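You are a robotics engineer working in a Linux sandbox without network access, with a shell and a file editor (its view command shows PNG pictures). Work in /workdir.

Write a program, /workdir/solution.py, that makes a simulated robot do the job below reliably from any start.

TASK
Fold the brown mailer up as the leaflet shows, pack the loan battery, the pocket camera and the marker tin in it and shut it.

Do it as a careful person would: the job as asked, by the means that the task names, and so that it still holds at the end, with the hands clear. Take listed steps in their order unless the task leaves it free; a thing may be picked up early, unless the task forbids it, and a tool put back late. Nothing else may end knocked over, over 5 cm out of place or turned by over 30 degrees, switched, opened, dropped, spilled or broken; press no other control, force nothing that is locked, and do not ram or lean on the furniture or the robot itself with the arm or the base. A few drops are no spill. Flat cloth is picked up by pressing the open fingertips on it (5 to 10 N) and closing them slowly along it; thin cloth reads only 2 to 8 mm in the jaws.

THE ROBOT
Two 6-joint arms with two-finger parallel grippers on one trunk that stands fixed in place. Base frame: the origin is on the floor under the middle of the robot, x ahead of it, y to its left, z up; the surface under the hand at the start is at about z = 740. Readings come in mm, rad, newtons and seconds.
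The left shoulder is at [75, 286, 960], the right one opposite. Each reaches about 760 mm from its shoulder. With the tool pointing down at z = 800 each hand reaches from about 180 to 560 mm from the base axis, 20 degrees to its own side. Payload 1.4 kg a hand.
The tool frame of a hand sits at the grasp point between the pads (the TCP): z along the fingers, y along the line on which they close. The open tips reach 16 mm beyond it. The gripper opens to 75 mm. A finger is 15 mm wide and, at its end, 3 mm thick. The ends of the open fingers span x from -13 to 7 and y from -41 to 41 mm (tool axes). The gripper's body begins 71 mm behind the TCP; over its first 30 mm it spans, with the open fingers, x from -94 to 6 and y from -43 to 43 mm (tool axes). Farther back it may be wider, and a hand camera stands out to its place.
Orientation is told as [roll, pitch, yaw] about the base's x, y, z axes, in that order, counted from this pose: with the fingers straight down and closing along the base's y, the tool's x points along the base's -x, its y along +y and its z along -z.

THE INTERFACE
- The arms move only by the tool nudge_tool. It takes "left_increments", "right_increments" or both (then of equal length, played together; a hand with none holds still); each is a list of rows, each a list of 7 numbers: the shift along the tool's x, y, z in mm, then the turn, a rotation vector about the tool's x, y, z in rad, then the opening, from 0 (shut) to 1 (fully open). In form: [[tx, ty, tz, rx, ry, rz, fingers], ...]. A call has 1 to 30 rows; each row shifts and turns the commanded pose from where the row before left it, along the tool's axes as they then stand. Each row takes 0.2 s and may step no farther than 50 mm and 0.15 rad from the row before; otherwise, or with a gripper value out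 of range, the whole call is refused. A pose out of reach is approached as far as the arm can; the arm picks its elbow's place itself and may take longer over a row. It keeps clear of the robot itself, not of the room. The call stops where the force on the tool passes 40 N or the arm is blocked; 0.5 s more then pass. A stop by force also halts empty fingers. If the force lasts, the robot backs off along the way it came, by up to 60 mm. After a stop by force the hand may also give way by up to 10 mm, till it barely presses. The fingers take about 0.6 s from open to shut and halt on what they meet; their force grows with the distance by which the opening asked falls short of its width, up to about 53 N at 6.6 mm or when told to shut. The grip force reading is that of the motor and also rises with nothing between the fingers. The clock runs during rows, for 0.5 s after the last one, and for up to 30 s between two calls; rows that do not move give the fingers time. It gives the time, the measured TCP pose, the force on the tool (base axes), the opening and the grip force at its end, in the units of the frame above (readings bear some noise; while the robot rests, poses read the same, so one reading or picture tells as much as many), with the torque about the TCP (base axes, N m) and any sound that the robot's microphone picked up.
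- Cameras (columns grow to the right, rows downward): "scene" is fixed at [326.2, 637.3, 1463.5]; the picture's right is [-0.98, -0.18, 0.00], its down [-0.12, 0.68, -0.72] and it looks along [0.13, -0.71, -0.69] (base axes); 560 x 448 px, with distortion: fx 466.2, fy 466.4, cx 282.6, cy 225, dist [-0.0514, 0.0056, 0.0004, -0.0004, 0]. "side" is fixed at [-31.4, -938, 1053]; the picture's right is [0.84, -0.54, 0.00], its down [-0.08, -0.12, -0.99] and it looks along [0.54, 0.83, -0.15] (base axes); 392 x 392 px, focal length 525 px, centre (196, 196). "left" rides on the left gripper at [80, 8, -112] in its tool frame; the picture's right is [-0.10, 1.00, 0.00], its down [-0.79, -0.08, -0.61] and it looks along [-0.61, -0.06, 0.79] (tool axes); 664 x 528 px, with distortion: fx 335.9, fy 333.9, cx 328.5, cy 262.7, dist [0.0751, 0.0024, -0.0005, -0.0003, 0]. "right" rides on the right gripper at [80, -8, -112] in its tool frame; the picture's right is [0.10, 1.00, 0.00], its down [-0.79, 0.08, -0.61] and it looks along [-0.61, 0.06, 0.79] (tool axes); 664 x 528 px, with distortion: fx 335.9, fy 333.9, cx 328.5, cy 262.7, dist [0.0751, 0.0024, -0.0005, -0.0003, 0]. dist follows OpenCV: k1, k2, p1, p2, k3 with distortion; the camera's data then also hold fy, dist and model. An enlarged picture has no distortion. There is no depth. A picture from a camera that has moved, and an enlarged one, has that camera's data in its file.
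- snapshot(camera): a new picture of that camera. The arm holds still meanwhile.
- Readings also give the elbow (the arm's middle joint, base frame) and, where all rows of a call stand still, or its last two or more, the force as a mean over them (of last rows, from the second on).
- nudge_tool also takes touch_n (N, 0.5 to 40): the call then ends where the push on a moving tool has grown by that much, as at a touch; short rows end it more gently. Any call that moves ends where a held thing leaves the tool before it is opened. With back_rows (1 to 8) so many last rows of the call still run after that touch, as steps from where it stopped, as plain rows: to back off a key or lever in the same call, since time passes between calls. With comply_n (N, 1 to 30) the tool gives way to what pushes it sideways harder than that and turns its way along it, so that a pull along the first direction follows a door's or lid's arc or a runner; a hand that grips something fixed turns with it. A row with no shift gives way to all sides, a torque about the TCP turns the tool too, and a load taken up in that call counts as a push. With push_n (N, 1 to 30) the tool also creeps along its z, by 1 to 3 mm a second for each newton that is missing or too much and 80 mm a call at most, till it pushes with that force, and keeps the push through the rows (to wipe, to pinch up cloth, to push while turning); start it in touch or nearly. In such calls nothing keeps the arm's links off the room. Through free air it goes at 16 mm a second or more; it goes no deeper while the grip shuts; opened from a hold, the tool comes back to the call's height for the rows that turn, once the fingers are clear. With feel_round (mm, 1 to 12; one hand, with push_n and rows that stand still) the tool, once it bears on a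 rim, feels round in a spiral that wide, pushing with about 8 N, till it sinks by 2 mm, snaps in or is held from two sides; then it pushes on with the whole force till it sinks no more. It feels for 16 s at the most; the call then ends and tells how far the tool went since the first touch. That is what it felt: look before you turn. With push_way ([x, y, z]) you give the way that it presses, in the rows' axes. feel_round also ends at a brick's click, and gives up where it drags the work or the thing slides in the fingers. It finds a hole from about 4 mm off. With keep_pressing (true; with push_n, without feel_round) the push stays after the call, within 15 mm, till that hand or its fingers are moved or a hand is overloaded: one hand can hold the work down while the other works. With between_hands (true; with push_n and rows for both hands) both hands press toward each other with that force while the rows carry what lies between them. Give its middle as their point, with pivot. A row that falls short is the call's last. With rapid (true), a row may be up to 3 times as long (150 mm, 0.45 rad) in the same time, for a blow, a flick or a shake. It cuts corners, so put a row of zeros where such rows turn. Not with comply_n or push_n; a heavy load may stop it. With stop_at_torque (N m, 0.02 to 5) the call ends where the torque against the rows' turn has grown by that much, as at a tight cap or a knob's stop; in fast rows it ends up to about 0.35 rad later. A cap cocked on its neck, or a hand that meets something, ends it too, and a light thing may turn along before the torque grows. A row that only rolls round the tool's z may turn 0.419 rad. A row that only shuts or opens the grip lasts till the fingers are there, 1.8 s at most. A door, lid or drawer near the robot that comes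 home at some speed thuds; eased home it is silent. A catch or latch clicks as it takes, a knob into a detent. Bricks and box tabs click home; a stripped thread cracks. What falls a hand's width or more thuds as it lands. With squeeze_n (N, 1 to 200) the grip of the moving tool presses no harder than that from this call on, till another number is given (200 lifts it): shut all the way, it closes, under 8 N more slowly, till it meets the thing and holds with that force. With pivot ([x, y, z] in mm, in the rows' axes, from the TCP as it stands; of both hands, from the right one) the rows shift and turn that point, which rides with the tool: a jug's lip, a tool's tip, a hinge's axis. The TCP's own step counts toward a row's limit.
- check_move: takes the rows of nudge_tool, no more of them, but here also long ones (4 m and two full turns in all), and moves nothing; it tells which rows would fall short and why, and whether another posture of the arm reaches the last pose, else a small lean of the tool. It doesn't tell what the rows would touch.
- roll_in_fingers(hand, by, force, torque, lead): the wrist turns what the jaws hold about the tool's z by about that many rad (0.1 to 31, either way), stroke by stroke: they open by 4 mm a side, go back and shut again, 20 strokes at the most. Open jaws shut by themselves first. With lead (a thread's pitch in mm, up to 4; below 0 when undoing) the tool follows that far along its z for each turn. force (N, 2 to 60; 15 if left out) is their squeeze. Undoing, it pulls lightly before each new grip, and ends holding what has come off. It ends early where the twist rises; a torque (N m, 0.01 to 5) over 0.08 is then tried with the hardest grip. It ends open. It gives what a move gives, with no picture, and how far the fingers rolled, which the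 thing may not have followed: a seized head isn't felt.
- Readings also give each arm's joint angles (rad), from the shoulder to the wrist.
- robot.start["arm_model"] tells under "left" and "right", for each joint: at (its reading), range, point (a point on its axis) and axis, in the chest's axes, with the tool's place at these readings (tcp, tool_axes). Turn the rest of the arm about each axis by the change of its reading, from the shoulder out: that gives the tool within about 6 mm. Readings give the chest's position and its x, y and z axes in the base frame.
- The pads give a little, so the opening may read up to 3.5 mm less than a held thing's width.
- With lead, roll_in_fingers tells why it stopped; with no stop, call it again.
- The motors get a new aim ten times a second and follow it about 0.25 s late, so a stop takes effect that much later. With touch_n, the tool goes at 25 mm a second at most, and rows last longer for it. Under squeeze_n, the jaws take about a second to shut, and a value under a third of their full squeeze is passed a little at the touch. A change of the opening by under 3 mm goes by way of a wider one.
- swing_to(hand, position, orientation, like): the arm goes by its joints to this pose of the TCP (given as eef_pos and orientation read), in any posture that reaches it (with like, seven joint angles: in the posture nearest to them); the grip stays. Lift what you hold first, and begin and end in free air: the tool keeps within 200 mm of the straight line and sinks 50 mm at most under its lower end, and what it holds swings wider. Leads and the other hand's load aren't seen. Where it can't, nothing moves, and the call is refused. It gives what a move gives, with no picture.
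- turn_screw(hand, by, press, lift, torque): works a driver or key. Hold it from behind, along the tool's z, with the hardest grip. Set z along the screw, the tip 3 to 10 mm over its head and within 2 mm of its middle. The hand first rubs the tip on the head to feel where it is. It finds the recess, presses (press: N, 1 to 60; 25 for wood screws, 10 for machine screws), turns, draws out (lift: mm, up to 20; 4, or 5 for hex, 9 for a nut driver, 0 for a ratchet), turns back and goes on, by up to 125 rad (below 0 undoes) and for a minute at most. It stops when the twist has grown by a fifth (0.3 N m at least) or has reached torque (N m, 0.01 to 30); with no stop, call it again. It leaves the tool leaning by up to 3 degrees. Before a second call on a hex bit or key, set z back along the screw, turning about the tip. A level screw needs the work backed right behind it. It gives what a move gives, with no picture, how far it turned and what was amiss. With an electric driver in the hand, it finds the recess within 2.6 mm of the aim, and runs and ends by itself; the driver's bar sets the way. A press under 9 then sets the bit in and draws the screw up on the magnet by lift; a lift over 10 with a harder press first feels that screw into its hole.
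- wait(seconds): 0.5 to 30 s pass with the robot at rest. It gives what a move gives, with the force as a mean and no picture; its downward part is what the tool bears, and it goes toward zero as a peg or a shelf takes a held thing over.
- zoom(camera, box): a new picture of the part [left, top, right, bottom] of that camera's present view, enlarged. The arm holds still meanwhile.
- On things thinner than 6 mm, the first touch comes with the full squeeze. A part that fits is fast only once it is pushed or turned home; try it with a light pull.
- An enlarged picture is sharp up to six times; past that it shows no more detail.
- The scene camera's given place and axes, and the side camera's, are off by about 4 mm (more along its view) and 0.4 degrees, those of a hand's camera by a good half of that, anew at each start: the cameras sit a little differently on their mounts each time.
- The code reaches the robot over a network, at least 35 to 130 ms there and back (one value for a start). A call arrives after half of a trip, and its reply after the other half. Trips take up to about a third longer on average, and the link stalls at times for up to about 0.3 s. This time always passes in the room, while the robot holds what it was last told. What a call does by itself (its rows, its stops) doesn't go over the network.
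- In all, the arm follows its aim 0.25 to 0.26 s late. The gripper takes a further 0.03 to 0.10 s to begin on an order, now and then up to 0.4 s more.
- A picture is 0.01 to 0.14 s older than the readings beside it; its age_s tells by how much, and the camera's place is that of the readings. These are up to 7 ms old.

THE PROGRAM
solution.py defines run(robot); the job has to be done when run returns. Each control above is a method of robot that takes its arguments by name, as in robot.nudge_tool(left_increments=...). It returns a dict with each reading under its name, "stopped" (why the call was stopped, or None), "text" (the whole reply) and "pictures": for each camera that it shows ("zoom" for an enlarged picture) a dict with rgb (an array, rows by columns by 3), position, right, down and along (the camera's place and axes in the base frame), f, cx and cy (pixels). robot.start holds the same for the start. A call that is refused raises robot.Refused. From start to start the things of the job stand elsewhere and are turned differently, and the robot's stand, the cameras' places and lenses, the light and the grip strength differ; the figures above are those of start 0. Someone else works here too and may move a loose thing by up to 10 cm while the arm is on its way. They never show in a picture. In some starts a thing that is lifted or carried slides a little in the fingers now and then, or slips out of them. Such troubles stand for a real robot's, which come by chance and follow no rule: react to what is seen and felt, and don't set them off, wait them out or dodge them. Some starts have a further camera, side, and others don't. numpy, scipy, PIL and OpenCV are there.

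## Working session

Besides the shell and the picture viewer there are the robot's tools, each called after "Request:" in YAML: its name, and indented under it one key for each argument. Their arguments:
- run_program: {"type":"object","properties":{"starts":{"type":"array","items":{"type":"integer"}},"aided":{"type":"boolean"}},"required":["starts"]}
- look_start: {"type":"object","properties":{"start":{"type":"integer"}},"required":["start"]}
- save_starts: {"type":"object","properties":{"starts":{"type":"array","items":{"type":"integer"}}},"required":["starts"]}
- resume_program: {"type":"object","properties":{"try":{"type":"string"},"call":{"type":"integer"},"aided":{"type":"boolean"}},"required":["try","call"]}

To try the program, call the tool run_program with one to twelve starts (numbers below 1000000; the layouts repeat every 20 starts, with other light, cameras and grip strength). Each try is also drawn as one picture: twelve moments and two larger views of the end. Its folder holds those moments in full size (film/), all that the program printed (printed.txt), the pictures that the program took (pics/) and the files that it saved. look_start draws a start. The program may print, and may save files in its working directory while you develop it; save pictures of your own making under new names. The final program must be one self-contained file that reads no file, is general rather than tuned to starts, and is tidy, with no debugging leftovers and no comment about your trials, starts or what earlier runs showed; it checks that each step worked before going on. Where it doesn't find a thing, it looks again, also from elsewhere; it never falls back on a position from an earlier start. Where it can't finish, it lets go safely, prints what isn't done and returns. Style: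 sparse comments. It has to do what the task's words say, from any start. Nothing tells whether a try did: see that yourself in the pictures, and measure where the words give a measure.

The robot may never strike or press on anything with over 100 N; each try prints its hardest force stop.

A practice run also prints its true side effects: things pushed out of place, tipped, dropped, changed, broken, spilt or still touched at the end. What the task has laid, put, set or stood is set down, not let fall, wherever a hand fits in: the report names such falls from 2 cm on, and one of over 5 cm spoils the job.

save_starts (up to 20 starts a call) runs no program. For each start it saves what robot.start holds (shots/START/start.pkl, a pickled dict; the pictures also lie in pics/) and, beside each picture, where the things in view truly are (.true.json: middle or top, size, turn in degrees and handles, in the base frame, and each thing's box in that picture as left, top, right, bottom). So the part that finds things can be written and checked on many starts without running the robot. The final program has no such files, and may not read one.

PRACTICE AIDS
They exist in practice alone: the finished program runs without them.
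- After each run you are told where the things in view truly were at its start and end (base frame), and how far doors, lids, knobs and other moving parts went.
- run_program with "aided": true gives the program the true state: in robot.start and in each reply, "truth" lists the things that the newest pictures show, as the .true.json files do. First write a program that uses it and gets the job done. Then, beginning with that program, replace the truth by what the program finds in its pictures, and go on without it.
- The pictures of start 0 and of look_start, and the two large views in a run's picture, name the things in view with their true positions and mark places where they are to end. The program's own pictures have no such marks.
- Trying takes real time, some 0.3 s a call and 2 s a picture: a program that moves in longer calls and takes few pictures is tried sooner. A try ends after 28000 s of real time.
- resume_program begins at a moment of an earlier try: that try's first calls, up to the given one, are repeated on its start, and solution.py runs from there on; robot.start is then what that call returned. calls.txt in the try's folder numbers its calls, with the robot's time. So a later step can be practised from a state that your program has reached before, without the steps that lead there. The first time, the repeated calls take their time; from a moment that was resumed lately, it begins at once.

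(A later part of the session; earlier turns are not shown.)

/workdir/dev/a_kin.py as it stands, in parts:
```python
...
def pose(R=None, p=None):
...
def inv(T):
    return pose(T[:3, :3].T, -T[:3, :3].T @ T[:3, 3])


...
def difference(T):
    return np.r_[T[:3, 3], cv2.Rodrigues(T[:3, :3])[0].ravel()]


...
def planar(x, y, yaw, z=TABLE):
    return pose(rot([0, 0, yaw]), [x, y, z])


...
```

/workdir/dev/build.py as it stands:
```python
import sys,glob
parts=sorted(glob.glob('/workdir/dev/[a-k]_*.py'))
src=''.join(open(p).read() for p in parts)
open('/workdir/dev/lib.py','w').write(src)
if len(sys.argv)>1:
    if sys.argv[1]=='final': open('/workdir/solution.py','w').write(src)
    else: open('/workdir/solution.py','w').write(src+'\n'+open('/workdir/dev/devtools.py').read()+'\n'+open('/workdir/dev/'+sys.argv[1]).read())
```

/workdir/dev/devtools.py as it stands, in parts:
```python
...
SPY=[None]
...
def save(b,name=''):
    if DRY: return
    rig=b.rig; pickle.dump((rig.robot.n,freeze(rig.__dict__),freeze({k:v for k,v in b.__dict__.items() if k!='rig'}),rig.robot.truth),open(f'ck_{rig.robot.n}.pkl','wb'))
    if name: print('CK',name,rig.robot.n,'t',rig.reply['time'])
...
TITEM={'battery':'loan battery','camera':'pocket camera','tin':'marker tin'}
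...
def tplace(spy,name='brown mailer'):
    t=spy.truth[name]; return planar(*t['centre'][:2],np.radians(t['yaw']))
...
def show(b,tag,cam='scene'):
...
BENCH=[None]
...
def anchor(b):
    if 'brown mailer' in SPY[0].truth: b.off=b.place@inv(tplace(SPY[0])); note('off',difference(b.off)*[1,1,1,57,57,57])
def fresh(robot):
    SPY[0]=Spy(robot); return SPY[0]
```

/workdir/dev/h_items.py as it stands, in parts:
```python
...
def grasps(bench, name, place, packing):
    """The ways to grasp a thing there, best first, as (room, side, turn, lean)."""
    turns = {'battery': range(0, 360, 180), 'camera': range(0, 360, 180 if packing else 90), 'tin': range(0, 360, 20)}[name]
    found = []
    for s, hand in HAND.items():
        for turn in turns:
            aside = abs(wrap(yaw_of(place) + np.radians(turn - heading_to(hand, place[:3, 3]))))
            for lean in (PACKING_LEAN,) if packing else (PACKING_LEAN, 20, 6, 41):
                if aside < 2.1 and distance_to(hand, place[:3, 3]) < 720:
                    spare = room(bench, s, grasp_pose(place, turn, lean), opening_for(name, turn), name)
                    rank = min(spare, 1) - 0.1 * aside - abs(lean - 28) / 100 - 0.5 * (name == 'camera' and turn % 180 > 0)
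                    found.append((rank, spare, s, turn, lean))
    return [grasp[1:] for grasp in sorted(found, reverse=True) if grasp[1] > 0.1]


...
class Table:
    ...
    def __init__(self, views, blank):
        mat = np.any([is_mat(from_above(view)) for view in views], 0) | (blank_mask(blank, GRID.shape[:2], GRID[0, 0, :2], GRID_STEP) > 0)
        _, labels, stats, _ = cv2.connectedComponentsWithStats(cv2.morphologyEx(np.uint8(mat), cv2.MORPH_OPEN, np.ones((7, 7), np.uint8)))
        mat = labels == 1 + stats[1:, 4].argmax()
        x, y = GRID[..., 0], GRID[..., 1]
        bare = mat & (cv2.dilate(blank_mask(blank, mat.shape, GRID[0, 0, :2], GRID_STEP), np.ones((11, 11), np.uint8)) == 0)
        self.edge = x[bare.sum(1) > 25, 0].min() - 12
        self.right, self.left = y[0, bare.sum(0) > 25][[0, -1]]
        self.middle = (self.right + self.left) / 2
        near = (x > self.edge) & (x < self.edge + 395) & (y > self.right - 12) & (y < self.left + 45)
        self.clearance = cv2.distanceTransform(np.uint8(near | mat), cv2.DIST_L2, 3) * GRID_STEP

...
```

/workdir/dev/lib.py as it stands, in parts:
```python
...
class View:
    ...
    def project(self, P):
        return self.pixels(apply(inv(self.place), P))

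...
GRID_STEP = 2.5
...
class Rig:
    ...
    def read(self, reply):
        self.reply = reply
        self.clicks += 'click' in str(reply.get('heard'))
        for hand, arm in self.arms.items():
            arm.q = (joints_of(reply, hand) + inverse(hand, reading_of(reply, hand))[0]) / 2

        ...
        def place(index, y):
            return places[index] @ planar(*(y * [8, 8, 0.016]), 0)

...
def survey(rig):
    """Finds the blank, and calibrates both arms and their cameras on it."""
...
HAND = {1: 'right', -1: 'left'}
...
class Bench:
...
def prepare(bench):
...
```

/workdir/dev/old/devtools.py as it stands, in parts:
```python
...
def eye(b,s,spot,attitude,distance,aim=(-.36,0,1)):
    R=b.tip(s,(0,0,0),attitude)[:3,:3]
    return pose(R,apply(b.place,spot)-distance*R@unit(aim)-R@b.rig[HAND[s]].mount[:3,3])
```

```bash
cd /workdir/dev; cat i_fold.py j_shut.py devtools.py
```

```text
# ---------------------------------------------------------------- folding

LID_ATTITUDE = (78, 76, -90)
FRONT_ATTITUDE = (45, 38, 45)
EAR_KEYS = {'front': ((-18, 70, 42, -30), (60, 70, 52, -80), (110, 75, 57, -90), (148, 80, 60, -90)),
            'back': ((-18, 95, 48, -90), (45, 75, 50, -90), (100, 58, 57, -90), (148, 50, 58, -90))}
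ROLL_FROM_RAISED = ((35, 15, 55), (50, 25, 48), (65, 32, 42), (80, 40, 35), (90, 50, 25), (90, 60, 10))
ROLL_FROM_FLAT = ((25, 0, 62), (37, 0, 56), (50, 0, 50), (65, 2, 43), (80, 5, 36), (90, 15, 30), (90, 30, 25), (90, 45, 18),
                  (90, 60, 10))


def rolled(angles, s):
    return angles['top' + MARK[s]] + angles['inner' + MARK[s]]


def hold_flap(bench, s):
    bench.hold(s, (135, 0), (55, 42, -45), 45)


def catch_flap(bench, s):
    """Pushes on a side flap's edge and carries it up by friction, till the crease of the wall top gives."""
    def at(angle, radius):
        out, up = way(angle)
        return bench.tip(s, (95.7 + radius * out, 22, radius * up), (0, 0, 0))

    def press(angle, along, lift=0.0):
        out, up = way(angle)
        return bench.push(s, -along * out - lift * up, 0, lift * out - along * up)
    bench.bring(s, at(0, 114), 0.0, 12)
    bench.go(s, -2 * UP, (at(0, 108.5), press(0, 4.2, -2)), step=12)
    bench.go(s, *[(at(a, r + 1), press(a, 2, 0.3)) for a, r in ((5, 106), (10, 105), (15, 104), (22, 102), (30, 98), (40, 92))], step=3)
    bench.go(s, (at(25, 112), FREE), at(25, 135), step=10)
    bench.angles['top' + MARK[s]] = 15


def lift_flap(bench, s, *holder):
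    def act():
        bench.hold(-s, *holder)
        catch_flap(bench, s)
    bench.ensure('lift a side flap', lambda a: rolled(a, s) > 12, act, {'top' + MARK[s]: (0, 50)}, 8)


def prop_up(bench, s):
    """One hand tilts the blank by its raised flap, so that the other can slip its fingers under the lid."""
    pinch = bench.tip(s, (174, 0, 27), (90, 45, -90))

    def tilted(angle, lift):
        return shifted(about(apply(pinch, TIP), bench.place[:3, 0] * np.radians(angle)) @ pinch, lift * UP)
    bench.bring(s, pinch @ pose(p=[0, 0, -35]), 0.8, 10)
    bench.go(s, pinch, step=12)
    bench.pinch(s, 50)
    bench.bring(-s, bench.tip(-s, (150, 150, 32), LID_ATTITUDE), 0.0, 25, 60)
    bench.go(s, tilted(22, 50), step=6, turn=0.04)
    show(bench, 'lifted')
    bench.go(-s, bench.tip(-s, (55, 155, 32), LID_ATTITUDE), step=12)
    bench.go(s, tilted(10, 12), step=6, turn=0.04)
    bench.go(s, 0.7, tilted(10, 12) @ pose(p=[0, 0, -45]), step=12)
    show(bench, 'propped')


def under_lid(bench, s, crease, angle, force=0.0):
    """The pose and push with which the fingers turn the lid, and all up to the crease, about that crease."""
    if crease == 'front':
        return bench.behind(s, 'lid', {crease: angle}, (55, 155), LID_ATTITUDE, force, 'front')
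    T, push = bench.behind(s, 'lid', {crease: angle}, (55, np.interp(angle, (60, 110), (158, 136))), LID_ATTITUDE, force)
    return shifted(T, max(0, TABLE + 32 - apply(T, TIP)[2]) * UP), push


def bend_by_lid(bench, s, crease, start, most, end, force, seconds):
    bench.go(s, *[under_lid(bench, s, crease, a, force) for a in range(start, most + 1, 4)], step=13)
    show(bench, crease + ' over')
    bench.rig.wait(seconds)
    bench.go(s, *[under_lid(bench, s, crease, a) for a in np.linspace(most - 8, end, 10)], step=16)


def start_creases(bench, s):
    """Gives the front and the back crease a first bend, so that the walls stand off the table."""
    lift_flap(bench, -s, (10, 22), (85, 50, -90))
    prop_up(bench, -s)
    if bench.angles['front'] < 15:
        bench.hold(-s, (-10, -80), (65, 30, -15))
        bend_by_lid(bench, s, 'front', 18, 82, 15, 0.5, 4)
        bench.angles['front'] = 33
    bench.hold(-s, (-10, 30), (80, 25, -45), 50)
    bend_by_lid(bench, s, 'back', 35, 75, 25, 0.5, 2)
    bench.angles.update({'back': 35, 'wing' + MARK[s]: 19})
    bench.shift(s, 100, 0, 0)
    bench.shift(-s, 0, -15, 40)


def raise_back(bench, s):
    hold_flap(bench, -s)
    start = int(bench.angles['back'])
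    first = under_lid(bench, s, 'back', max(18, start - 12))[0]
    bench.bring(s, shifted(first, bench.push(s, 100, 0, 0)), 0.0, 20, 60)
    bench.go(s, first)
    bend_by_lid(bench, s, 'back', start, 160, 72, 0.9, 25)
    bench.angles['back'] = 88
    bench.shift(s, 120, 0, 0)


def swing(bench, s, panel, spot, keys, force=0.0, step=8):
    """Follows a panel round its crease with the shut fingers. Keys are (angle, heading, lean, twist)."""
    keys = np.array(keys, float)
    ways = np.vstack([np.linspace(a, b, int(np.ceil(abs(b - a).max() / 8)) + 1)[1:] for a, b in zip(keys, keys[1:])])
    bench.go(s, *[bench.behind(s, panel, {**bench.angles, panel: angle}, spot, attitude, force) for angle, *attitude in ways], step=step)


def raise_front(bench, s, u=-55):
    """Takes the front wall up by its edge, then over by its face."""
    hold_flap(bench, -s)
    start = min(bench.angles['front'], 62)
    points = apply(inv(bench.place) @ bench.tip(s, (u, 0, 0), FRONT_ATTITUDE), FINGERS)
    rise = min(17.0, 51.7 * way(start)[1] - 6)
    ahead = points[abs(points[:, 2] - rise) < 2, 1].max()

    def at(angle, radius, press=0.0, lift=0.0):
        out, up = way(angle)
        return (bench.tip(s, (u, -51 - radius * out - ahead, radius * up - rise), FRONT_ATTITUDE),
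                bench.push(s, 0, press * out + lift * up, lift * out - press * up))
    bench.bring(s, at(start - 2, 68)[0], 0.0, 20)
    bench.go(s, at(start, 51.7, 1.2, 0.2), *[at(a, 51.7, 0.8, 1.2) for a in np.arange(start + 8, 71, 8)], step=6)
    swing(bench, s, 'front', (u, -103 + rise), ((70, *FRONT_ATTITUDE), (160, *FRONT_ATTITUDE)), 1.6)
    show(bench, 'front over')
    bench.rig.wait(25)
    swing(bench, s, 'front', (u, -92), ((160, *FRONT_ATTITUDE), (70, *FRONT_ATTITUDE)), 0, 14)
    bench.angles['front'] = 88


def bend_wing(bench, s, goal):
    """Pinches a wing and turns it to an angle, from where it springs part of the way back."""
    name, lid = 'wing' + MARK[s], panel_frames(bench.angles)['lid']
    start = bench.angles[name]

    def at(angle, radius=13):
        out, up = way(angle)
        return bench.tip(s, apply(lid, [87.4 + radius * out, 150, CARD / 2 + radius * up]), (90 - angle, 66, 0), (-2, 0, 15.6))
    bench.bring(s, at(start, 58), 0.7, 10)
    bench.go(s, at(start), step=15)
    bench.pinch(s)
    bench.go(s, *[at(a) for a in np.linspace(start, goal, 8)])
    end = bench.angles[name] = start + 0.6 * (goal - start)
    bench.go(s, at(end), 0.25, at(end, 62))


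def fold_ear(bench, s, wall):
    hold_flap(bench, -s)
    panel, keys = wall + ' ear' + MARK[s], EAR_KEYS[wall]
    spot = (127, 66 if wall == 'back' else -66)
    first = bench.behind(s, panel, {**bench.angles, panel: keys[0][0]}, spot, keys[0][1:])[0]
    bench.bring(s, shifted(first, bench.push(s, 45, 0, 8)), 0.0, 20, 70)
    bench.go(s, first, step=12)
    swing(bench, s, panel, spot, keys, 0.4)
    show(bench, panel + ' over')
    bench.rig.wait(8)
    swing(bench, s, panel, spot, (keys[3], keys[2], (80, *keys[2][1:])))
    bench.angles[panel] = 85
    bench.shift(s, 55, 0, 25)


def square_wall(bench, s, wall):
    """Pushes the front or the back wall upright."""
    hold_flap(bench, -s)
    panel, spot, attitude = ('front', (55, -92), FRONT_ATTITUDE) if wall == 'front' else ('lid', (55, 125), LID_ATTITUDE)
    first = bench.behind(s, panel, {wall: min(66, bench.angles[wall] - 12)}, spot, attitude)[0]
    aside = shifted(first, bench.push(s, 120, 0, 0) if wall == 'back' else 45 * UP)
    bench.bring(s, aside, 0.0, 0, 90)
    bench.go(s, first)
    bench.go(s, *[bench.behind(s, panel, {wall: a}, spot, attitude, f) for a, f in ((80, 0.4), (88, 1.0), (94, 1.6))], step=4)
    show(bench, wall + ' pushed')
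    bench.rig.wait(4)
    bench.go(s, (first, FREE), aside, step=15)
    bench.angles[wall] = 86


def on_side(outer, turned, radius, off=0.0):
    """A point at some distance along the inner wall and off its outer face, and that face's normal."""
    F = panel_frames({'outer+': outer, 'top+': min(turned, 90), 'inner+': max(turned - 90, 0)})['inner+']
    return apply(F, [152.6 + radius, -8, CARD / 2 - off]), -F[:3, 2]


def astride(outward):
    return 0, 35, 0, outward


BASE_HOLD = ((42, -3), (60, 35, 5))


def raise_side(bench, s):
    """Pinches the inner wall and pulls the outer wall up by it."""
    def at(outer, turned):
        return bench.tip(s, on_side(outer, turned, 32)[0], astride(90 - outer - turned))
    if bench.angles['outer' + MARK[s]] < 10:
        lift_flap(bench, s, *BASE_HOLD)
    bench.hold(-s, *BASE_HOLD)
    start = max(0, bench.angles['outer' + MARK[s]] - 5)
    bench.bring(s, at(start, 45 - start * 0.4) @ pose(p=[0, 0, -35]), 0.7, 10)
    bench.go(s, at(start, 45 - start * 0.4), step=12)
    bench.pinch(s)
    bench.go(s, *[at(a, 45 - a * 0.4) for a in np.linspace(start, 90, 10)], step=8)
    show(bench, 'raised')
    bench.go(s, at(70, 15), at(55, 20), step=10)
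    bench.go(s, 0.5, at(55, 20) @ pose(p=[0, 0, -45]))
    bench.angles['outer' + MARK[s]] = 40


def rolling(bench, s, outer, turned, outward, spare=None, force=1.2):
    point, normal = on_side(outer, turned, 36, 1.5 if spare else 3.5)
    width = 0 if spare is None else max(0, (96.5 + spare - point[0]) / way(outward)[0])
    return (bench.tip(s, point, astride(outward), (0, width / 2 + 1.2, 15.6)), width / 75,
            bench.push(s, *(-force * normal - [0.4, 0, 0])))


def roll_side(bench, s, keys):
    """The leading finger rolls the inner wall over, the other comes down outside; the jaws shut and draw the tab home."""
    rig, hand = bench.rig, HAND[s]
    bench.go(s, *[rolling(bench, s, *k) for k in keys], step=7)
    show(bench, 'over')
    bench.go(s, rolling(bench, s, 90, 62, 8, 16), step=7)
    bench.go(s, *[rolling(bench, s, 90, *k, 1.8) for k in ((75, 8, 16), (90, 8, 15), (105, 7, 14), (120, 6, 12), (133, 5, 9),
                                                           (146, 3, 6), (158, 2, 4))], step=6)
    show(bench, 'down', hand)
    shut, clicks = bench.tip(s, (93.5, -5, 19), astride(0)), rig.clicks
    rig.play({hand: rig.line(hand, (shut, 0.12, FREE), step=3) + [(shut, 0.0, FREE)] * 8}, squeeze_n=50)
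    for pull in (0, 6, 10):
        if rig.width(hand) > 8:
            rig.play({hand: [(shut, 0.0, pull * UP)] * 8})
    show(bench, 'shut %.1f %s' % (rig.width(hand), bench.reached(s)), hand)
    rig.play({hand: [(shut, 0.0, -f * UP) for f in (0, 0, 0, 4, 8, 11, 14, 16, 18, 18)]}, squeeze_n=8)
    show(bench, 'drawn %.1f %s' % (rig.width(hand), bench.reached(s)), hand)
    bench.go(s, (bench.tip(s, (93.5, -5, bench.reached(s)[2]), astride(0)), FREE), 0.25)
    bench.shift(s, 0, -12, 60)
    home = rig.clicks > clicks
    bench.angles.update({'outer' + MARK[s]: 90 if home else 75, 'top' + MARK[s]: 90, 'inner' + MARK[s]: 90 if home else 20})


def clamp(bench, s, v=-18, height=32, lean=46, press=8):
    """Holds the box by a finished side wall."""
    if bench.holds.get(s) != height:
        bench.bring(s, bench.tip(s, (93.5, v, height), (0, lean, 0)), 0.35, 72 - height)
        bench.rig.grasp(HAND[s], 25)
        bench.go(s, -press * UP)
        bench.holds[s] = height


def unclamp(bench, s):
    if s in bench.holds:
        bench.go(s, FREE, 0.3)
        bench.shift(s, 0, -12, 60)


def roll_raised_side(bench, s):
    bench.bring(s, shifted(rolling(bench, s, *ROLL_FROM_RAISED[0])[0], bench.push(s, 25, 0, -3)), 0.0, 25, 60)
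    roll_side(bench, s, ROLL_FROM_RAISED)


def first_side(bench, s):
    outer = 'outer' + MARK[s]
    bench.ensure('raise the first side wall', lambda a: a[outer] > 28, lambda: raise_side(bench, s), side_ranges(s, 70, 60))
    bench.hold(-s, *BASE_HOLD)
    roll_raised_side(bench, s)


def second_side(bench, s):
    """The other hand tilts the box by its finished wall, so that the fingers get under the flat flap."""
    clamp(bench, -s, -5, 16, 35, 16)
    if bench.angles['outer' + MARK[s]] > 35:
        return roll_raised_side(bench, s)
    flat, first = bench.rig[HAND[-s]].target, rolling(bench, s, 16, 0, 66)[0]
    bench.bring(s, shifted(first, bench.push(s, 50, 0, 0)), 0.0, 20, 80)
    bench.go(-s, FREE, about(apply(bench.place, [-96.5 * s, 0, 0]), -s * bench.place[:3, 1] * np.radians(13)) @ flat, turn=0.04)
    show(bench, 'tilted')
    bench.go(s, first, step=12)
    bench.go(-s, flat, -16 * UP, turn=0.04)
    show(bench, 'under')
    roll_side(bench, s, ROLL_FROM_FLAT)


def side_ranges(s, outer, turned):
    return {'outer' + MARK[s]: (0, outer), 'top' + MARK[s]: (0, turned)}


def fold_back(bench, s):
    wing = 'wing' + MARK[s]
    bench.ensure('start the front and back creases', lambda a: a['front'] > 14 and a['back'] > 22, lambda: start_creases(bench, s),
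                 {'front': (0, 60), 'back': (0, 70), wing: (0, 50), 'top' + MARK[-s]: (0, 50)})
    bench.ensure('raise the back wall', lambda a: a['back'] > 78, lambda: raise_back(bench, s), {'back': (20, 110), wing: (0, 50)})
    bench.ensure('straighten the wing', lambda a: a[wing] < 9, lambda: bend_wing(bench, s, -14), {wing: (-25, 50)}, 2, False)


def fold_front_and_ears(bench, s):
    bench.ensure('raise the front wall', lambda a: a['front'] > 78, lambda: raise_front(bench, s), {'front': (0, 115)})
    for side in (s, -s):
        for wall in ('front', 'back'):
            ear = wall + ' ear' + MARK[side]
            bench.ensure(f'fold the {HAND[side]} {wall} ear', lambda a: a[ear] > 70, lambda: fold_ear(bench, side, wall),
                         {wall: (65, 105), ear: (0, 120)})
        if side == s:
            hold_flap(bench, s)
            bench.shift(-s, 40, 0, 50)
    for wall in ('front', 'back'):
        bench.ensure(f'square the {wall} wall', lambda a: a[wall] > 85, lambda: square_wall(bench, -s, wall), {wall: (65, 105)}, 2, False)
    bench.shift(s, 15, -15, 70)
    bench.inspect()


def fold_sides(bench, s):
    for side, act in ((-s, first_side), (s, second_side)):
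        bench.ensure(f'lock the {HAND[side]} side wall', lambda a: rolled(a, side) > 165 and a['outer' + MARK[side]] > 82,
                     lambda: act(bench, side), side_ranges(side, 95, 180), 4)
        names = [name + MARK[side] for name in ('outer', 'top', 'inner', 'front ear', 'back ear')]
        bench.angles.update(dict.fromkeys(names, 90.0))
        bench.locked += names
        if side == -s:
            bench.shift(s, 25, -8, 50)
            bench.shift(s, 65, -4, 30)
    unclamp(bench, -s)


# ---------------------------------------------------------------- shutting

def fold_tuck(bench, s):
    """Pinches the tuck flap by its corner and turns it forward."""
    def at(angle):
        F = bench.place @ panel_frames({**bench.angles, 'lid': bench.angles['lid'] - 0.12 * (angle - start), 'tuck': angle})['tuck']
        R = F[:3, :3] @ tool_axes([-s * 0.94, -0.34, 0], [0, -1, 0])
        return pose(R, apply(F, [s * 62, 220, CARD / 2]) - R @ TIP)
    start = bench.angles['tuck']
    clamp(bench, -s)
    bench.bring(s, at(start) @ pose(p=[0, 0, -45]), 0.7, 0)
    bench.go(s, at(start), step=15)
    bench.pinch(s)
    bench.go(s, *[at(a) for a in np.linspace(start, 90, 10)])
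    show(bench, 'tuck over')
    bench.rig.wait(8)
    bench.go(s, *[at(a) for a in range(90, 49, -10)])
    bench.go(s, 0.2, at(50) @ pose(p=[0, 0, -60]))
    bench.angles['tuck'] = 48


def fold_wing(bench, s):
    """The leading finger takes the wing round, the other passes behind the lid, and the jaws press the fold."""
    rig, hand, name = bench.rig, HAND[s], 'wing' + MARK[s]
    clamp(bench, -s)
    bench.ensure('start a wing', lambda a: a[name] > 22, lambda: bend_wing(bench, s, 70), {name: (-20, 70)})
    lid = panel_frames(bench.angles)['lid']

    def at(angle, radius, off, force=0.0, open_to=None):
        out, up = way(angle)
        point = apply(lid, [87.4 + radius * out + off * up, 143, radius * up - off * out])
        width = 0 if open_to is None else radius * up - off * out + open_to
        return (bench.tip(s, point, (90, 66, 0), (-2, width / 2 + 1.2, 15.6)), width / 75,
                bench.push(s, *(force * lid[:3, :3] @ [-up, 0, out])))
    bench.bring(s, shifted(at(0, 65, 6)[0], bench.push(s, 0, -15, 0)), 0.0, 0, 90)
    bench.go(s, at(0, 60, 8), at(5, 33, 6), step=15)
    bench.go(s, *[at(a, 30, 2, 0.9) for a in (25, 40, 55)], step=7)
    bench.go(s, *[at(a, 29, 2, 1.3, 14) for a in (70, 85, 100, 115, 130)], step=6)
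    shut = bench.tip(s, apply(lid, [62, 143, 4]), (90, 66, 0), (-2, 0, 15.6))
    rig.play({hand: rig.line(hand, at(140, 30, 2, 1.0, 9), (shut, 0.1, FREE), step=4) + [(shut, 0.0, FREE)] * 5}, squeeze_n=12)
    show(bench, 'wing shut %.1f' % rig.width(hand))
    bench.go(s, at(130, 30, 2, 0, 10), at(105, 36, 3, 0, 10), at(80, 40, 6, 0, 10), step=8)
    bench.shift(s, 45, 0, 15)
    bench.angles[name] = 94


def on_tuck(bench, s, lid, tuck, force, drag=0.0):
    angles = {**bench.angles, 'back': 90, 'lid': lid, 'tuck': tuck}
    T, push = bench.behind(s, 'tuck', angles, (12, 229), (45, np.interp(lid + tuck, (60, 170), (20, 56)), 45), force)
    return T, push + drag * (bench.place @ panel_frames(angles)['tuck'])[:3, 1]


def on_lid(bench, s, lid, force, drag=0.0):
    angles = {**bench.angles, 'back': 91, 'lid': lid}
    attitude = (np.interp(lid, (10, 50), (103, 88)), np.interp(lid, (10, 20, 80), (63, 60, 45)), -90)
    T, push = bench.behind(s, 'lid', angles, (10, 186), attitude, force)
    return T, push + drag * (bench.place @ panel_frames(angles)['lid'])[:3, 1]


def shut_lid(bench, s):
    """One hand steers the tuck flap in behind the front wall while the other lowers the lid."""
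    rig = bench.rig
    bench.bring(s, on_tuck(bench, s, -4, 35, 0)[0], 0.0, 20, 225)
    bench.go(s, *[on_tuck(bench, s, *k) for k in ((-4, 50, 0.6), (0, 65, 1.6), (6, 76, 2), (14, 82, 2.2), (22, 86, 2.3), (18, 98, 2.6),
                                                  (13, 110, 2.9), (10, 121, 3.1, 0.4), (8, 130, 3.2, 0.7))], step=5)
    bench.angles.update(lid=8, tuck=130)
    show(bench, 'tuck over')
    bench.bring(-s, shifted(on_lid(bench, -s, 8, 0)[0], bench.push(-s, 0, 22, 3)), 0.0, 25, 180)
    bench.go(-s, on_lid(bench, -s, 8, 0), on_lid(bench, -s, 8, 1), step=8)
    for keys in (((11, 125), (14, 120), (18, 116), (22, 114), (26, 113), (30, 112)), ((34, 112), (38, 112), (42, 112), (46, 112), (50, 112), (55, 111)),
                 ((60, 110), (64, 110), (68, 109), (71, 108), (74, 106))):
        rig.play({HAND[s]: rig.line(HAND[s], *[on_tuck(bench, s, a, t, np.interp(t, (110, 130), (1.8, 3))) for a, t in keys], step=20),
                  HAND[-s]: rig.line(HAND[-s], *[on_lid(bench, -s, a, 1.4, 0.3) for a, _ in keys], step=20)})
        bench.angles.update(lid=keys[-1][0], tuck=keys[-1][1])
        show(bench, 'lid %d' % keys[-1][0])
    bench.shift(s, 20, -30, 25)
    bench.go(-s, *[on_lid(bench, -s, a, f) for a, f in ((80, 2), (86, 3), (90, 6), (91, 8))], step=3)
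    bench.angles.update(lid=90, tuck=90)
    show(bench, 'pressed')
    rig.wait(28)
    bench.shift(-s, 0, 0, 40)


def shut(bench, s):
    for side in (s, -s):
        name = 'wing' + MARK[side]
        bench.ensure(f'fold the {HAND[side]} wing', lambda a: a[name] > 88, lambda: fold_wing(bench, side), {name: (0, 125)})
        if side == s:
            unclamp(bench, -s)
            bench.inspect()
    bench.ensure('fold the tuck flap', lambda a: a['tuck'] > 35, lambda: fold_tuck(bench, -s), {'lid': (-15, 20), 'tuck': (0, 80)})
    unclamp(bench, s)
    bench.inspect()
    bench.ensure('shut the lid', lambda a: a['back'] + a['lid'] > 174, lambda: shut_lid(bench, -s), {'lid': (0, 95), 'tuck': (30, 120)}, 1)
import pickle, time, os, copy, glob
np.set_printoptions(precision=1,suppress=True,linewidth=200)
DRY=False; SHOW=True; HELP=True
class Spy:
    """dev wrapper: counts calls, logs pictures and replies"""
    def __init__(s,robot,n=0):
        s.r=robot; s.start=robot.start; s.Refused=robot.Refused; s.n=n; s.tag=''; s.truth={}; s.note(robot.start); s.k=0; s.t=0
    def note(s,r):
        for t in r.get('truth') or []: s.truth[t['name']]=dict(t,n=s.n)
    def __getattr__(s,k):
        def f(**a):
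            r=getattr(s.r,k)(**a); s.n+=1; s.note(r); s.t=r.get('time',s.t)
            with open('calls.pk','ab') as o: pickle.dump((s.n,k,a,{x:y for x,y in r.items() if x not in('pictures','truth')}),o)
            for c,p in r.get('pictures',{}).items():
                p=dict(p,rgb=cv2.imencode('.jpg',p['rgb'],[cv2.IMWRITE_JPEG_QUALITY,97,cv2.IMWRITE_JPEG_SAMPLING_FACTOR,cv2.IMWRITE_JPEG_SAMPLING_FACTOR_444])[1])
                with open('log.pk','ab') as o: pickle.dump(dict(cam=a.get('camera',c),pic=p,tag=f'{s.n} {s.tag}',truth=r.get('truth'),n=s.n),o)
                s.k+=1
            if r.get('heard'): print('   HEARD',s.n,r['heard'])
            for l in r.get('text','').split('\n'):
                if 'out of reach' in l: print('   SHORT',s.n,l[:200])
            return r
        return f
SPY=[None]
def note(*a):
    if not DRY: print('  ',SPY[0].n if SPY[0] else '',*a)
_look=Rig.look
def look(self,*a):
    v=_look(self,*a); v.n=self.robot.n; v.camera=a[0]
    with open('views.pk','ab') as o: pickle.dump((v.n,v.place,self.gains[a[0]]),o)
    return v
Rig.look=look
def freeze(o):
    if type(o).__name__ in ('Arm','Table'): return ('@',type(o).__name__,freeze(o.__dict__))
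    if type(o).__name__ in ('Rig','Spy'): return ('@@',)
    if isinstance(o,dict): return {k:freeze(v) for k,v in o.items() if k!='pictures'}
    if isinstance(o,(list,tuple)): return type(o)(freeze(v) for v in o)
    return o
def thaw(o,rig):
    if isinstance(o,tuple) and len(o) and isinstance(o[0],str) and o[0]=='@':
        c=globals()[o[1]]; x=c.__new__(c); x.__dict__.update(thaw(o[2],rig)); return x
    if isinstance(o,tuple) and len(o) and isinstance(o[0],str) and o[0]=='@@': return rig
    if isinstance(o,dict): return {k:thaw(v,rig) for k,v in o.items()}
    if isinstance(o,(list,tuple)): return type(o)(thaw(v,rig) for v in o)
    return o
def rundir(r): return sorted(glob.glob(f'/workdir/runs/{int(r):03d}_*'))[0]
def save(b,name=''):
    if DRY: return
    rig=b.rig; pickle.dump((rig.robot.n,freeze(rig.__dict__),freeze({k:v for k,v in b.__dict__.items() if k!='rig'}),rig.robot.truth),open(f'ck_{rig.robot.n}.pkl','wb'))
    if name: print('CK',name,rig.robot.n,'t',rig.reply['time'])
def resume(robot,run,call):
    n,d,more,*truth=pickle.load(open(f'{rundir(run)}/ck_{call}.pkl','rb')); rig=Rig.__new__(Rig); rig.__dict__.update(thaw(d,rig)); rig.robot=SPY[0]=Spy(robot,n)
    if truth: rig.robot.truth=truth[0]
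    b=Bench(rig,None); b.__dict__.update(thaw(more,rig)); return b
TN={'base':'','front':'front wall','back':'back wall','lid':'lid','tuck':'tuck flap'}
for _m,_s in(('+','right'),('-','left')):
    for _a,_b in (('front ear','front ear'),('back ear','back ear'),('outer','outer wall'),('top','wall top'),('inner','inner wall'),('wing','lid wing')): TN[_a+_m]=_s+' '+_b
TITEM={'battery':'loan battery','camera':'pocket camera','tin':'marker tin'}
def tangles(spy,age=10**6):
    return {k:spy.truth['brown mailer '+n]['now'] for k,n in TN.items() if n and 'brown mailer '+n in spy.truth and spy.truth['brown mailer '+n]['n']>=spy.n-age}
def tplace(spy,name='brown mailer'):
    t=spy.truth[name]; return planar(*t['centre'][:2],np.radians(t['yaw']))
def short(k): return k.replace('front ear','fe').replace('back ear','be').replace('outer','o').replace('inner','i').replace('top','t').replace('wing','w').replace('front','F').replace('back','B')
LAST={}
def changed(a):
    s=' '.join(f'{short(k)}={v:.0f}' for k,v in a.items() if abs(v-LAST.get(k,0))>1.5)
    LAST.update({k:v for k,v in a.items() if abs(v-LAST.get(k,0))>1.5}); return s
def show(b,tag,cam='scene'):
    if DRY or not SHOW: return
    rig=b.rig; spy=rig.robot; spy.tag=str(tag)
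    if cam=='scene': rig.look('scene',apply(b.place,[0,30,40]),230)
    else: rig.look(cam)
    spy.tag=''; t=spy.truth.get('brown mailer'); pos=''
    if t and t['n']==spy.n and hasattr(b,'off'):
        d=difference(inv(b.place)@b.off@tplace(spy)); pos=f"| {d[0]:.0f},{d[1]:.0f},{np.degrees(d[5]):.0f} tilt {t['tilt']}"
    print(f"   {spy.n} {tag}: ",changed(tangles(spy,0)),pos)
_track=track
def track(views,place,angles,ranges,locked):
    spy=SPY[0]; t0=time.process_time(); p,a,e=_track(views,place,angles,ranges,locked); b=BENCH[0]
    with open('tracks.pk','ab') as o: pickle.dump(dict(ns=[v.n for v in views],place=place,angles=angles,ranges=ranges,locked=list(locked),off=getattr(b,'off',None),truth=dict(spy.truth)),o)
    if 'brown mailer' not in spy.truth or not hasattr(b,'off'):
        print(f'  {spy.n} SEE',changed(a),np.r_[p[:2,3],np.degrees(yaw_of(p))]); return p,a,e
    T=b.off@tplace(spy); d=difference(inv(T)@p); ta=tangles(spy,len(views)); m=difference(inv(place)@T)
    def merged(x): return {k:(v+x.get('inner'+k[3:],0) if k[:3]=='top' else v) for k,v in x.items() if k[:5]!='inner' and k not in locked}
    err={k:merged(a)[k]-v for k,v in merged({k:v for k,v in tangles(spy).items()}).items() if k in ta}
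    bad=np.hypot(*d[:2])>4 or abs(d[5])>.035 or any(abs(x)>7 for x in err.values())
    print(f'  {spy.n} SEE',changed(ta),f'| moved {m[0]:.0f},{m[1]:.0f},{np.degrees(m[5]):.0f} | err {d[0]:.1f},{d[1]:.1f},{np.degrees(d[5]):.1f}',' '.join(f'{short(k)}:{x:+.0f}' for k,x in err.items() if abs(x)>2.5),f'{time.process_time()-t0:.1f}s t={spy.t:.0f}','TRACKBAD' if bad else '')
    if bad and HELP: return T,{**a,**{k:v for k,v in ta.items() if k not in locked}},e
    return p,a,e
BENCH=[None]
_init=Bench.__init__
def init(self,*a): _init(self,*a); BENCH[0]=self
Bench.__init__=init
_inspect=Bench.inspect
def inspect(self,*a,**k):
    if DRY:
        for s in HAND:
            if s not in self.holds: self.watch(s)
        return
    _inspect(self,*a,**k); save(self)
Bench.inspect=inspect
def anchor(b):
    if 'brown mailer' in SPY[0].truth: b.off=b.place@inv(tplace(SPY[0])); note('off',difference(b.off)*[1,1,1,57,57,57])
def fresh(robot):
    SPY[0]=Spy(robot); return SPY[0]
```

```bash
cd /workdir/dev; cat q.py dry.py off.py mont.py c5.py x8.py; ls ../runs | tail -5; ls ../shots | head -30; df -h /workdir | tail -1
```

```text
exec(open('/workdir/dev/dry.py').read().split("if __name__")[0])
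from c5 import truth
ims=[]
for s in range(20):
    st=pickle.load(open(f'../shots/{s}/start.pkl','rb')); tr=truth(s); m=tr['brown mailer']; b=drybench(*m['centre'][:2],m['yaw']); t0=time.time()
    p=st['pictures']['scene']; v=View(p,None,colour_gains(View(p))); table=b.table=Table([v],b.place)
    for n,tn in TITEM.items():
        t=tr.get(tn,{'centre':[500,-250],'yaw':0}); b.things[n]=planar(*t['centre'][:2],np.radians(t['yaw']))@(planar(0,0,-np.pi/2,0)@pose(p=[-9,0,0]) if n=='camera' else np.eye(4))
    y=np.clip(table.middle/4,-15,25); first=planar(np.clip(405,table.edge+88,table.edge+150),y,-np.pi/2); w=1 if table.middle<-30 else -1; second=first if first[0,3]>390 else planar(405,y,-np.pi/2)
    im=np.uint8(np.clip(from_above(v),0,255)).copy(); line=f'{s} e{table.edge:.0f} r{table.right:.0f} l{table.left:.0f} w{w}'
    def px(P): return np.int32((P[:,1::-1]-GRID[0,0,1::-1])/GRID_STEP)
    stop=first if gap(b.place,first)[1]<.7 else shifted(first,[min(0,table.edge+165-first[0,3]-50),0,0])
    Z1,Z2=[(first,w,BACK_ZONES)],[(second,w,SIDE_ZONES)]
    sw=[(on_the_way(b.place,stop,t),1,BLANK_ZONES) for t in np.linspace(0,1,13)]
    for k,(Z,W,col) in enumerate(((sw,Z1+Z2,(255,255,0)),(Z1+Z2*(first is second),Z2,(255,0,255)),(Z2,(),(255,0,0)))):
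      if k==1: b.place=first
      if k==2: b.place=second; b.angles['back']=90
      for n in THINGS:
        if outside(apply(b.things[n],footprint(n)),Z).min()<1:
            G=grasps(b,n,b.things[n],False); P=None
            for g in G[:4]:
                P=find_spot(b,n,g[1:],Z,W)
                if P is not None: break
            line+=f' {k}{n[0]}'+('' if P is not None else f'(FAIL {len(G)})')
            if P is not None: b.things[n]=P; cv2.fillPoly(im,[cv2.convexHull(px(apply(P,footprint(n))))],col)
    b.angles.update({k:90 for k in NAMES[1:] if k[:3] not in('lid','tuc','win')})
    line+=' | '+' '.join(n[0]+str(np.round([g[0] for g in grasps(b,n,b.things[n],True)[:1]],1)) for n in THINGS)
    o=outside(GRID,Z1+Z2)<0; im[o]=im[o]*.6; im[table.clearance==0]//=2; im=im[::-1,::-1][40:-40,60:-60].copy(); cv2.putText(im,str(s),(4,20),0,.7,(255,0,0),2); ims.append(im); print(line,'%.1fs'%(time.time()-t0))
sheet(ims,5)
"""python3 dry.py xc yc yaw lim [draw calls]: runs the folding without the robot and lists tight clearances"""
import sys; exec(open("/workdir/dev/off.py").read())
DRY=True; LOG=[]; LIM=6; LOW=np.full((200,260),999.); QUIET=False; SKIP=('table',)
def play(self,paths,**o):
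    n=max(map(len,paths.values())); b=BENCH[0]; worst={}; line=sys._getframe(1); names=[]
    while line: names.append(line.f_code.co_name); line=line.f_back
    for i in range(n):
        for h,p in paths.items(): self[h].row(*p[min(i,len(p)-1)]); self[h].q=self[h].aim
        if i%2==0 or i==n-1:
            hands={h:(self[h].target,self[h].grip) for h in HANDS}
            for h in paths:
                Q=apply(inv(b.place),cloud(h,*hands[h])[0]); Q=Q[(Q[:,2]<90)&(abs(Q[:,0])<640)&(abs(Q[:,1])<490)]
                np.minimum.at(LOW,(np.int32(Q[:,1]/5+100),np.int32(Q[:,0]/5+130)),Q[:,2])
            for k,(d,w) in clear(hands,b.place,b.angles,getattr(b,'edge',None),LIM).items():
                if w=='tip' or (k[0] not in [h[0] for h in paths] and k!='arms'): continue
                if QUIET and not any(x in k for x in QUIET): continue
                if d<worst.get(k,(99,))[0]: worst[k]=(d,f'{w}@{i}')
    LOG.append((hands,b.place,dict(b.angles)))
    if worst: print(len(LOG)-1,'<'.join(x for x in names[:5] if x not in('move','go','run','<module>','<lambda>','ensure','_inspect')),n,ctext(worst))
    self.rows=getattr(self,'rows',0)+n+3; self.clicks+=1
def wait(self,s): self.rows+=s*5
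Rig.play=play; Rig.wait=wait; Rig.width=lambda s,h:max(1.5,75*s[h].grip)
def drybench(xc,yc,yaw=-90):
    st=pickle.load(open('/workdir/shots/7/start.pkl','rb')); Fake.start=st; rig=Rig(Fake()); b=Bench(rig,planar(xc,yc,np.radians(yaw))); b.edge=xc-(140 if xc<390 else 90)
    for h in HANDS: rig[h].aim=rig[h].q=rig[h].solve(parked(h))[0]; rig[h].command=parked(h)
    return b
if __name__=='__main__':
    b=drybench(*map(float,sys.argv[1:4])); LIM=float(sys.argv[4])
    if LIM<0: LIM=-LIM; QUIET=('reach','shelf','leaflet','arms')
    b.inspect(); fold_walls(b); fold_ears(b); b.angles.update(front=88,back=88); fold_sides(b); np.save('low.npy',LOW); b.inspect(); shut(b)
    print(len(LOG),'calls',b.rig.rows*.2,'s')
    if len(sys.argv)>5: sheet([draw(*LOG[i],label=str(i),size=360,span=560) for i in eval(sys.argv[5])],4)
import sys; sys.path.insert(0,'/workdir/dev')
exec(open('/workdir/dev/lib.py').read()); exec(open('/workdir/dev/devtools.py').read())
from mont import mont, stream, logs
class Fake:
    start={}; Refused=Exception
def calls(r): return stream(rundir(r)+'/calls.pk')
def views_of(r):
    meta={n:(p,g) for n,p,g in stream(rundir(r)+'/views.pk')}; L={l['n']:l for l in stream(rundir(r)+'/log.pk')}
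    def get(n):
        l=L[n]; v=View(dict(l['pic'],rgb=cv2.imdecode(l['pic']['rgb'],1)),*meta[n]); v.camera=l['cam']; v.n=n; v.truth=l['truth']; return v
    get.all=L; return get
exec(open('/workdir/dev/geo.py').read())
"""python3 mont.py RUN[,RUN..] 'calls or tag' cols width"""
import sys,pickle,cv2,glob,numpy as np
def mont(ims,cols,w,path='/workdir/pics/m.png',labels=None):
    out=[]
    for i,im in enumerate(ims):
        h=int(w*.8); s=min(w/im.shape[1],h/im.shape[0]); r=cv2.resize(im,None,fx=s,fy=s,interpolation=cv2.INTER_AREA if s<1 else cv2.INTER_CUBIC)
        o=np.zeros((h,w,3),'u1'); o[:r.shape[0],:r.shape[1]]=r[:h,:w]
        cv2.putText(o,str(labels[i] if labels else i),(4,16),0,.5,(255,0,0),2); out.append(o)
    while len(out)%cols: out.append(np.zeros_like(out[0]))
    cv2.imwrite(path,np.vstack([np.hstack(out[i:i+cols]) for i in range(0,len(out),cols)])[:,:,::-1])
def stream(p):
    out=[]
    with open(p,'rb') as f:
        while True:
            try: out.append(pickle.load(f))
            except EOFError: return out
def logs(r): return stream(sorted(glob.glob(f'/workdir/runs/{int(r):03d}_*'))[0]+'/log.pk')
if __name__=='__main__':
    ims=[]; lab=[]; args=sys.argv[1:]; opt=[]
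    while args[-1].isdigit(): opt.insert(0,int(args.pop()))
    for a in args:
        rs,q=a.split(':')
        rs=range(int(rs.split('-')[0]),int(rs.split('-')[-1])+1)
        for r in rs:
            for l in logs(r):
                if (q[0].isdigit() and any(int(x.split('-')[0])<=l['n']<=int(x.split('-')[-1]) for x in q.split(','))) or (not q[0].isdigit() and q in l['tag']):
                    ims.append(cv2.imdecode(l['pic']['rgb'],1)); lab.append(f"{r}:{l['tag']}")
    cols=opt[0] if opt else 4
    mont(ims,cols,(opt[1] if len(opt)>1 else 1400)//cols,labels=lab); print(len(ims))
from c1 import *
import json,glob
def truth(s):
    th={}
    for f in glob.glob(f'../shots/{s}/pics/*.true.json'):
        for t in json.load(open(f))['things']: th[t['name']]=t
    return th
if __name__=='__main__':
 ims=[]
 for s in range(20):
    st=pickle.load(open(f'../shots/{s}/start.pkl','rb')); m=truth(s)['brown mailer']; M=planar(*m['centre'][:2],np.radians(m['yaw']))
    line=str(s)
    for c in ('scene','left'):
        p=st['pictures'][c]; g=np.stack(np.meshgrid(np.arange(-80,80,5.),np.arange(-80,200,5.),[1.6]),-1).reshape(-1,3)
        uv=proj(K_of(p),apply(inv(campose(p))@M,g)).astype('f4'); col=cv2.remap(p['rgb'],uv[None,:,0],uv[None,:,1],1)[0].astype(float)+1
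        col=col[col[:,0]>np.percentile(col[:,0],60)]; b=np.median(col,0)
        I=p['rgb'].reshape(-1,3)+1.; t=np.median(I[(I[:,0]<I[:,1]*.85)&(I[:,1]>50)],0)
        line+=f'  {c} {b.astype(int)} {np.log(b[[0,2]]/b[1])} teal {t.astype(int)} {np.log(t[[0,2]]/t[1])}'
    if s%2: print(line)
    p=st['pictures']['scene']; x,y=np.meshgrid(np.arange(950,100,-2.5),np.arange(550,-550,-2.5),indexing='ij')
    uv=proj(K_of(p),apply(inv(campose(p)),np.stack([x,y,0*x+740],-1))).astype('f4'); im=cv2.remap(p['rgb'],uv[...,0],uv[...,1],1)
    for v in (200,400,600,800): im[int((950-v)/2.5),::3]=255
    for v in (-400,-200,0,200,400): im[::3,int((550-v)/2.5)]=255
    cv2.putText(im,str(s),(4,20),0,.7,(255,0,0),2); ims.append(im)
 cv2.imwrite('../pics/m.png',cv2.resize(np.vstack([np.hstack(ims[i:i+5]) for i in range(0,20,5)])[:,:,::-1],None,fx=.85,fy=.85,interpolation=cv2.INTER_AREA))
def run(robot):
    b=resume(robot,'051:flaps'); rig=b.rig; spy=rig.robot
    try:
        b.angles.update(back=86,lid=0)
        fold_wing(b,-1); b.rest(-1); tsee(b); fold_wing(b,1); b.rest(1); show(b,'flaps'); tsee(b); save(b,'flaps'); need(b,wingM=(88,105),wingP=(88,105))
        shut_lid(b,-1); b.rest(1); b.rest(-1); spy.wait(seconds=20); show(b,'end',half=400)
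    finally: spy.save()
049_start7
050_start7
051_start7
052_start7
053_start7
0
1
10
11
12
13
14
15
16
17
18
19
2
3
4
5
6
7
8
9
/dev/vda        252G  2.8G   79G   4% /
```

```bash
cd /workdir/dev; python3 - <<'E'
import re
s=open('h_items.py').read()
s=s.replace("self.clearance = cv2.distanceTransform(np.uint8(near | mat), cv2.DIST_L2, 3) * GRID_STEP","self.clearance = cv2.distanceTransform(np.uint8((near | mat) & (x > self.edge)), cv2.DIST_L2, 3) * GRID_STEP")
s=s.replace("""    for s, hand in HAND.items():
        for turn in turns:
            aside""","""    for s, hand in HAND.items():
        across = max(0, s * place[1, 3])
        for turn in turns if across < 130 else ():
            aside""")
s=s.replace("- 0.5 * (name == 'camera' and turn % 180 > 0)","- across / 200 - 0.5 * (name == 'camera' and turn % 180 > 0)")
open('h_items.py','w').write(s)
s=open('devtools.py').read()
s+='''
def tthing(name):
    spy=SPY[0]; b=BENCH[0]
    if TITEM[name] not in spy.truth: return None
    T=tplace(spy,TITEM[name])@(planar(0,0,-np.pi/2,0)@pose(p=[-9,0,0]) if name=='camera' else np.eye(4))
    return getattr(b,'off',np.eye(4))@T
_find=find_thing
def find_thing(view,name):
    f=_find(view,name); T=tthing(name); spy=SPY[0]
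    if T is None:
        if f is not None: print('  ',view.n,'FOUND',name,f[0][:2,3],round(f[1],2))
        return f
    uv=view.project(T[:3,3]); inview=(uv>25).all() and (uv<np.array(view.rgb.shape[1::-1])-25).all()
    if f is None:
        if inview: print('  ',view.n,'MISSED',name,view.camera,uv)
    else:
        d=difference(inv(T)@f[0]); a=np.degrees(d[5]); a={'tin':0,'battery':(a+90)%180-90,'camera':a}[name]
        print('  ',view.n,'FOUND',name,view.camera,d[:2],round(a),round(f[1],2),'ITEMBAD' if np.hypot(*d[:2])>6 or abs(a)>8 else '')
    return f
def guarded(f):
    import traceback
    try: f()
    except (Unfinished,Mishap) as e: print('FAILED',type(e).__name__,e,''.join(traceback.format_exc().split('\\n')[-9::2]))
    print('END t',SPY[0].t,'calls',SPY[0].n,'cpu',round(time.process_time()))
'''
open('devtools.py','w').write(s)
E
cat > x9.py <<'E'
def run(robot):
    def job():
        spy=fresh(robot); rig=Rig(spy); b=Bench(rig,survey(rig)); anchor(b)
        s,second=prepare(b); b.lead,b.second=s,second; save(b,'prepared'); show(b,'prepared')
    guarded(job)
E
python3 build.py x9.py; python3 q.py 2>&1 | tail -22
```

```text
0 e240 r-285 l332 w-1 0t 1b | b[2.3] c[] t[4.3] 0.3s
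1 e293 r-288 l330 w-1 1b 1c | b[2.] c[4.1] t[1.4] 0.2s
2 e338 r-295 l320 w-1 0c 0t 1b | b[3.4] c[2.2] t[0.3] 0.9s
3 e200 r-385 l225 w1 0b 1t 2c | b[0.5] c[3.2] t[1.7] 0.3s
4 e243 r-308 l318 w-1 0c 1b 1t | b[2.7] c[3.6] t[2.5] 0.3s
5 e250 r-195 l418 w-1 0c 0t 1b | b[3.2] c[] t[0.2] 0.7s
6 e298 r-345 l270 w1 0c 1t | b[3.7] c[0.1] t[3.1] 0.3s
7 e246 r-282 l330 w-1 1b 1t | b[2.] c[0.5] t[1.6] 0.3s
8 e296 r-288 l325 w-1 1c | b[] c[3.9] t[] 0.2s
9 e193 r-290 l322 w-1 1b 2c | b[0.4] c[0.8] t[0.5] 0.3s
10 e290 r-248 l368 w-1 0c 0t | b[] c[4.1] t[0.8] 0.3s
11 e290 r-392 l222 w1 0b 1c 1t | b[1.4] c[3.3] t[1.9] 0.4s
12 e288 r-292 l325 w-1 0c 1b | b[2.8] c[3.4] t[] 0.2s
13 e203 r-330 l280 w-1 0c 0t 1b 2b | b[3.2] c[3.4] t[0.3] 0.6s
14 e240 r-248 l370 w-1 0b 1t | b[3.6] c[0.3] t[1.7] 0.3s
15 e200 r-68 l418 w-1 1t 2b 2c | b[3.3] c[0.9] t[0.3] 0.4s
16 e193 r-312 l315 w-1 1b 2c | b[0.3] c[3.7] t[0.8] 0.2s
17 e296 r-345 l272 w1 1t | b[] c[] t[3.1] 0.2s
18 e248 r8 l215 w-1 0b 1b(FAIL 2) | b[0.2] c[1.7] t[1.3] 0.4s
19 e350 r-405 l212 w1 0b 1c 1t | b[0.7] c[2.4] t[2.9] 0.3s
```

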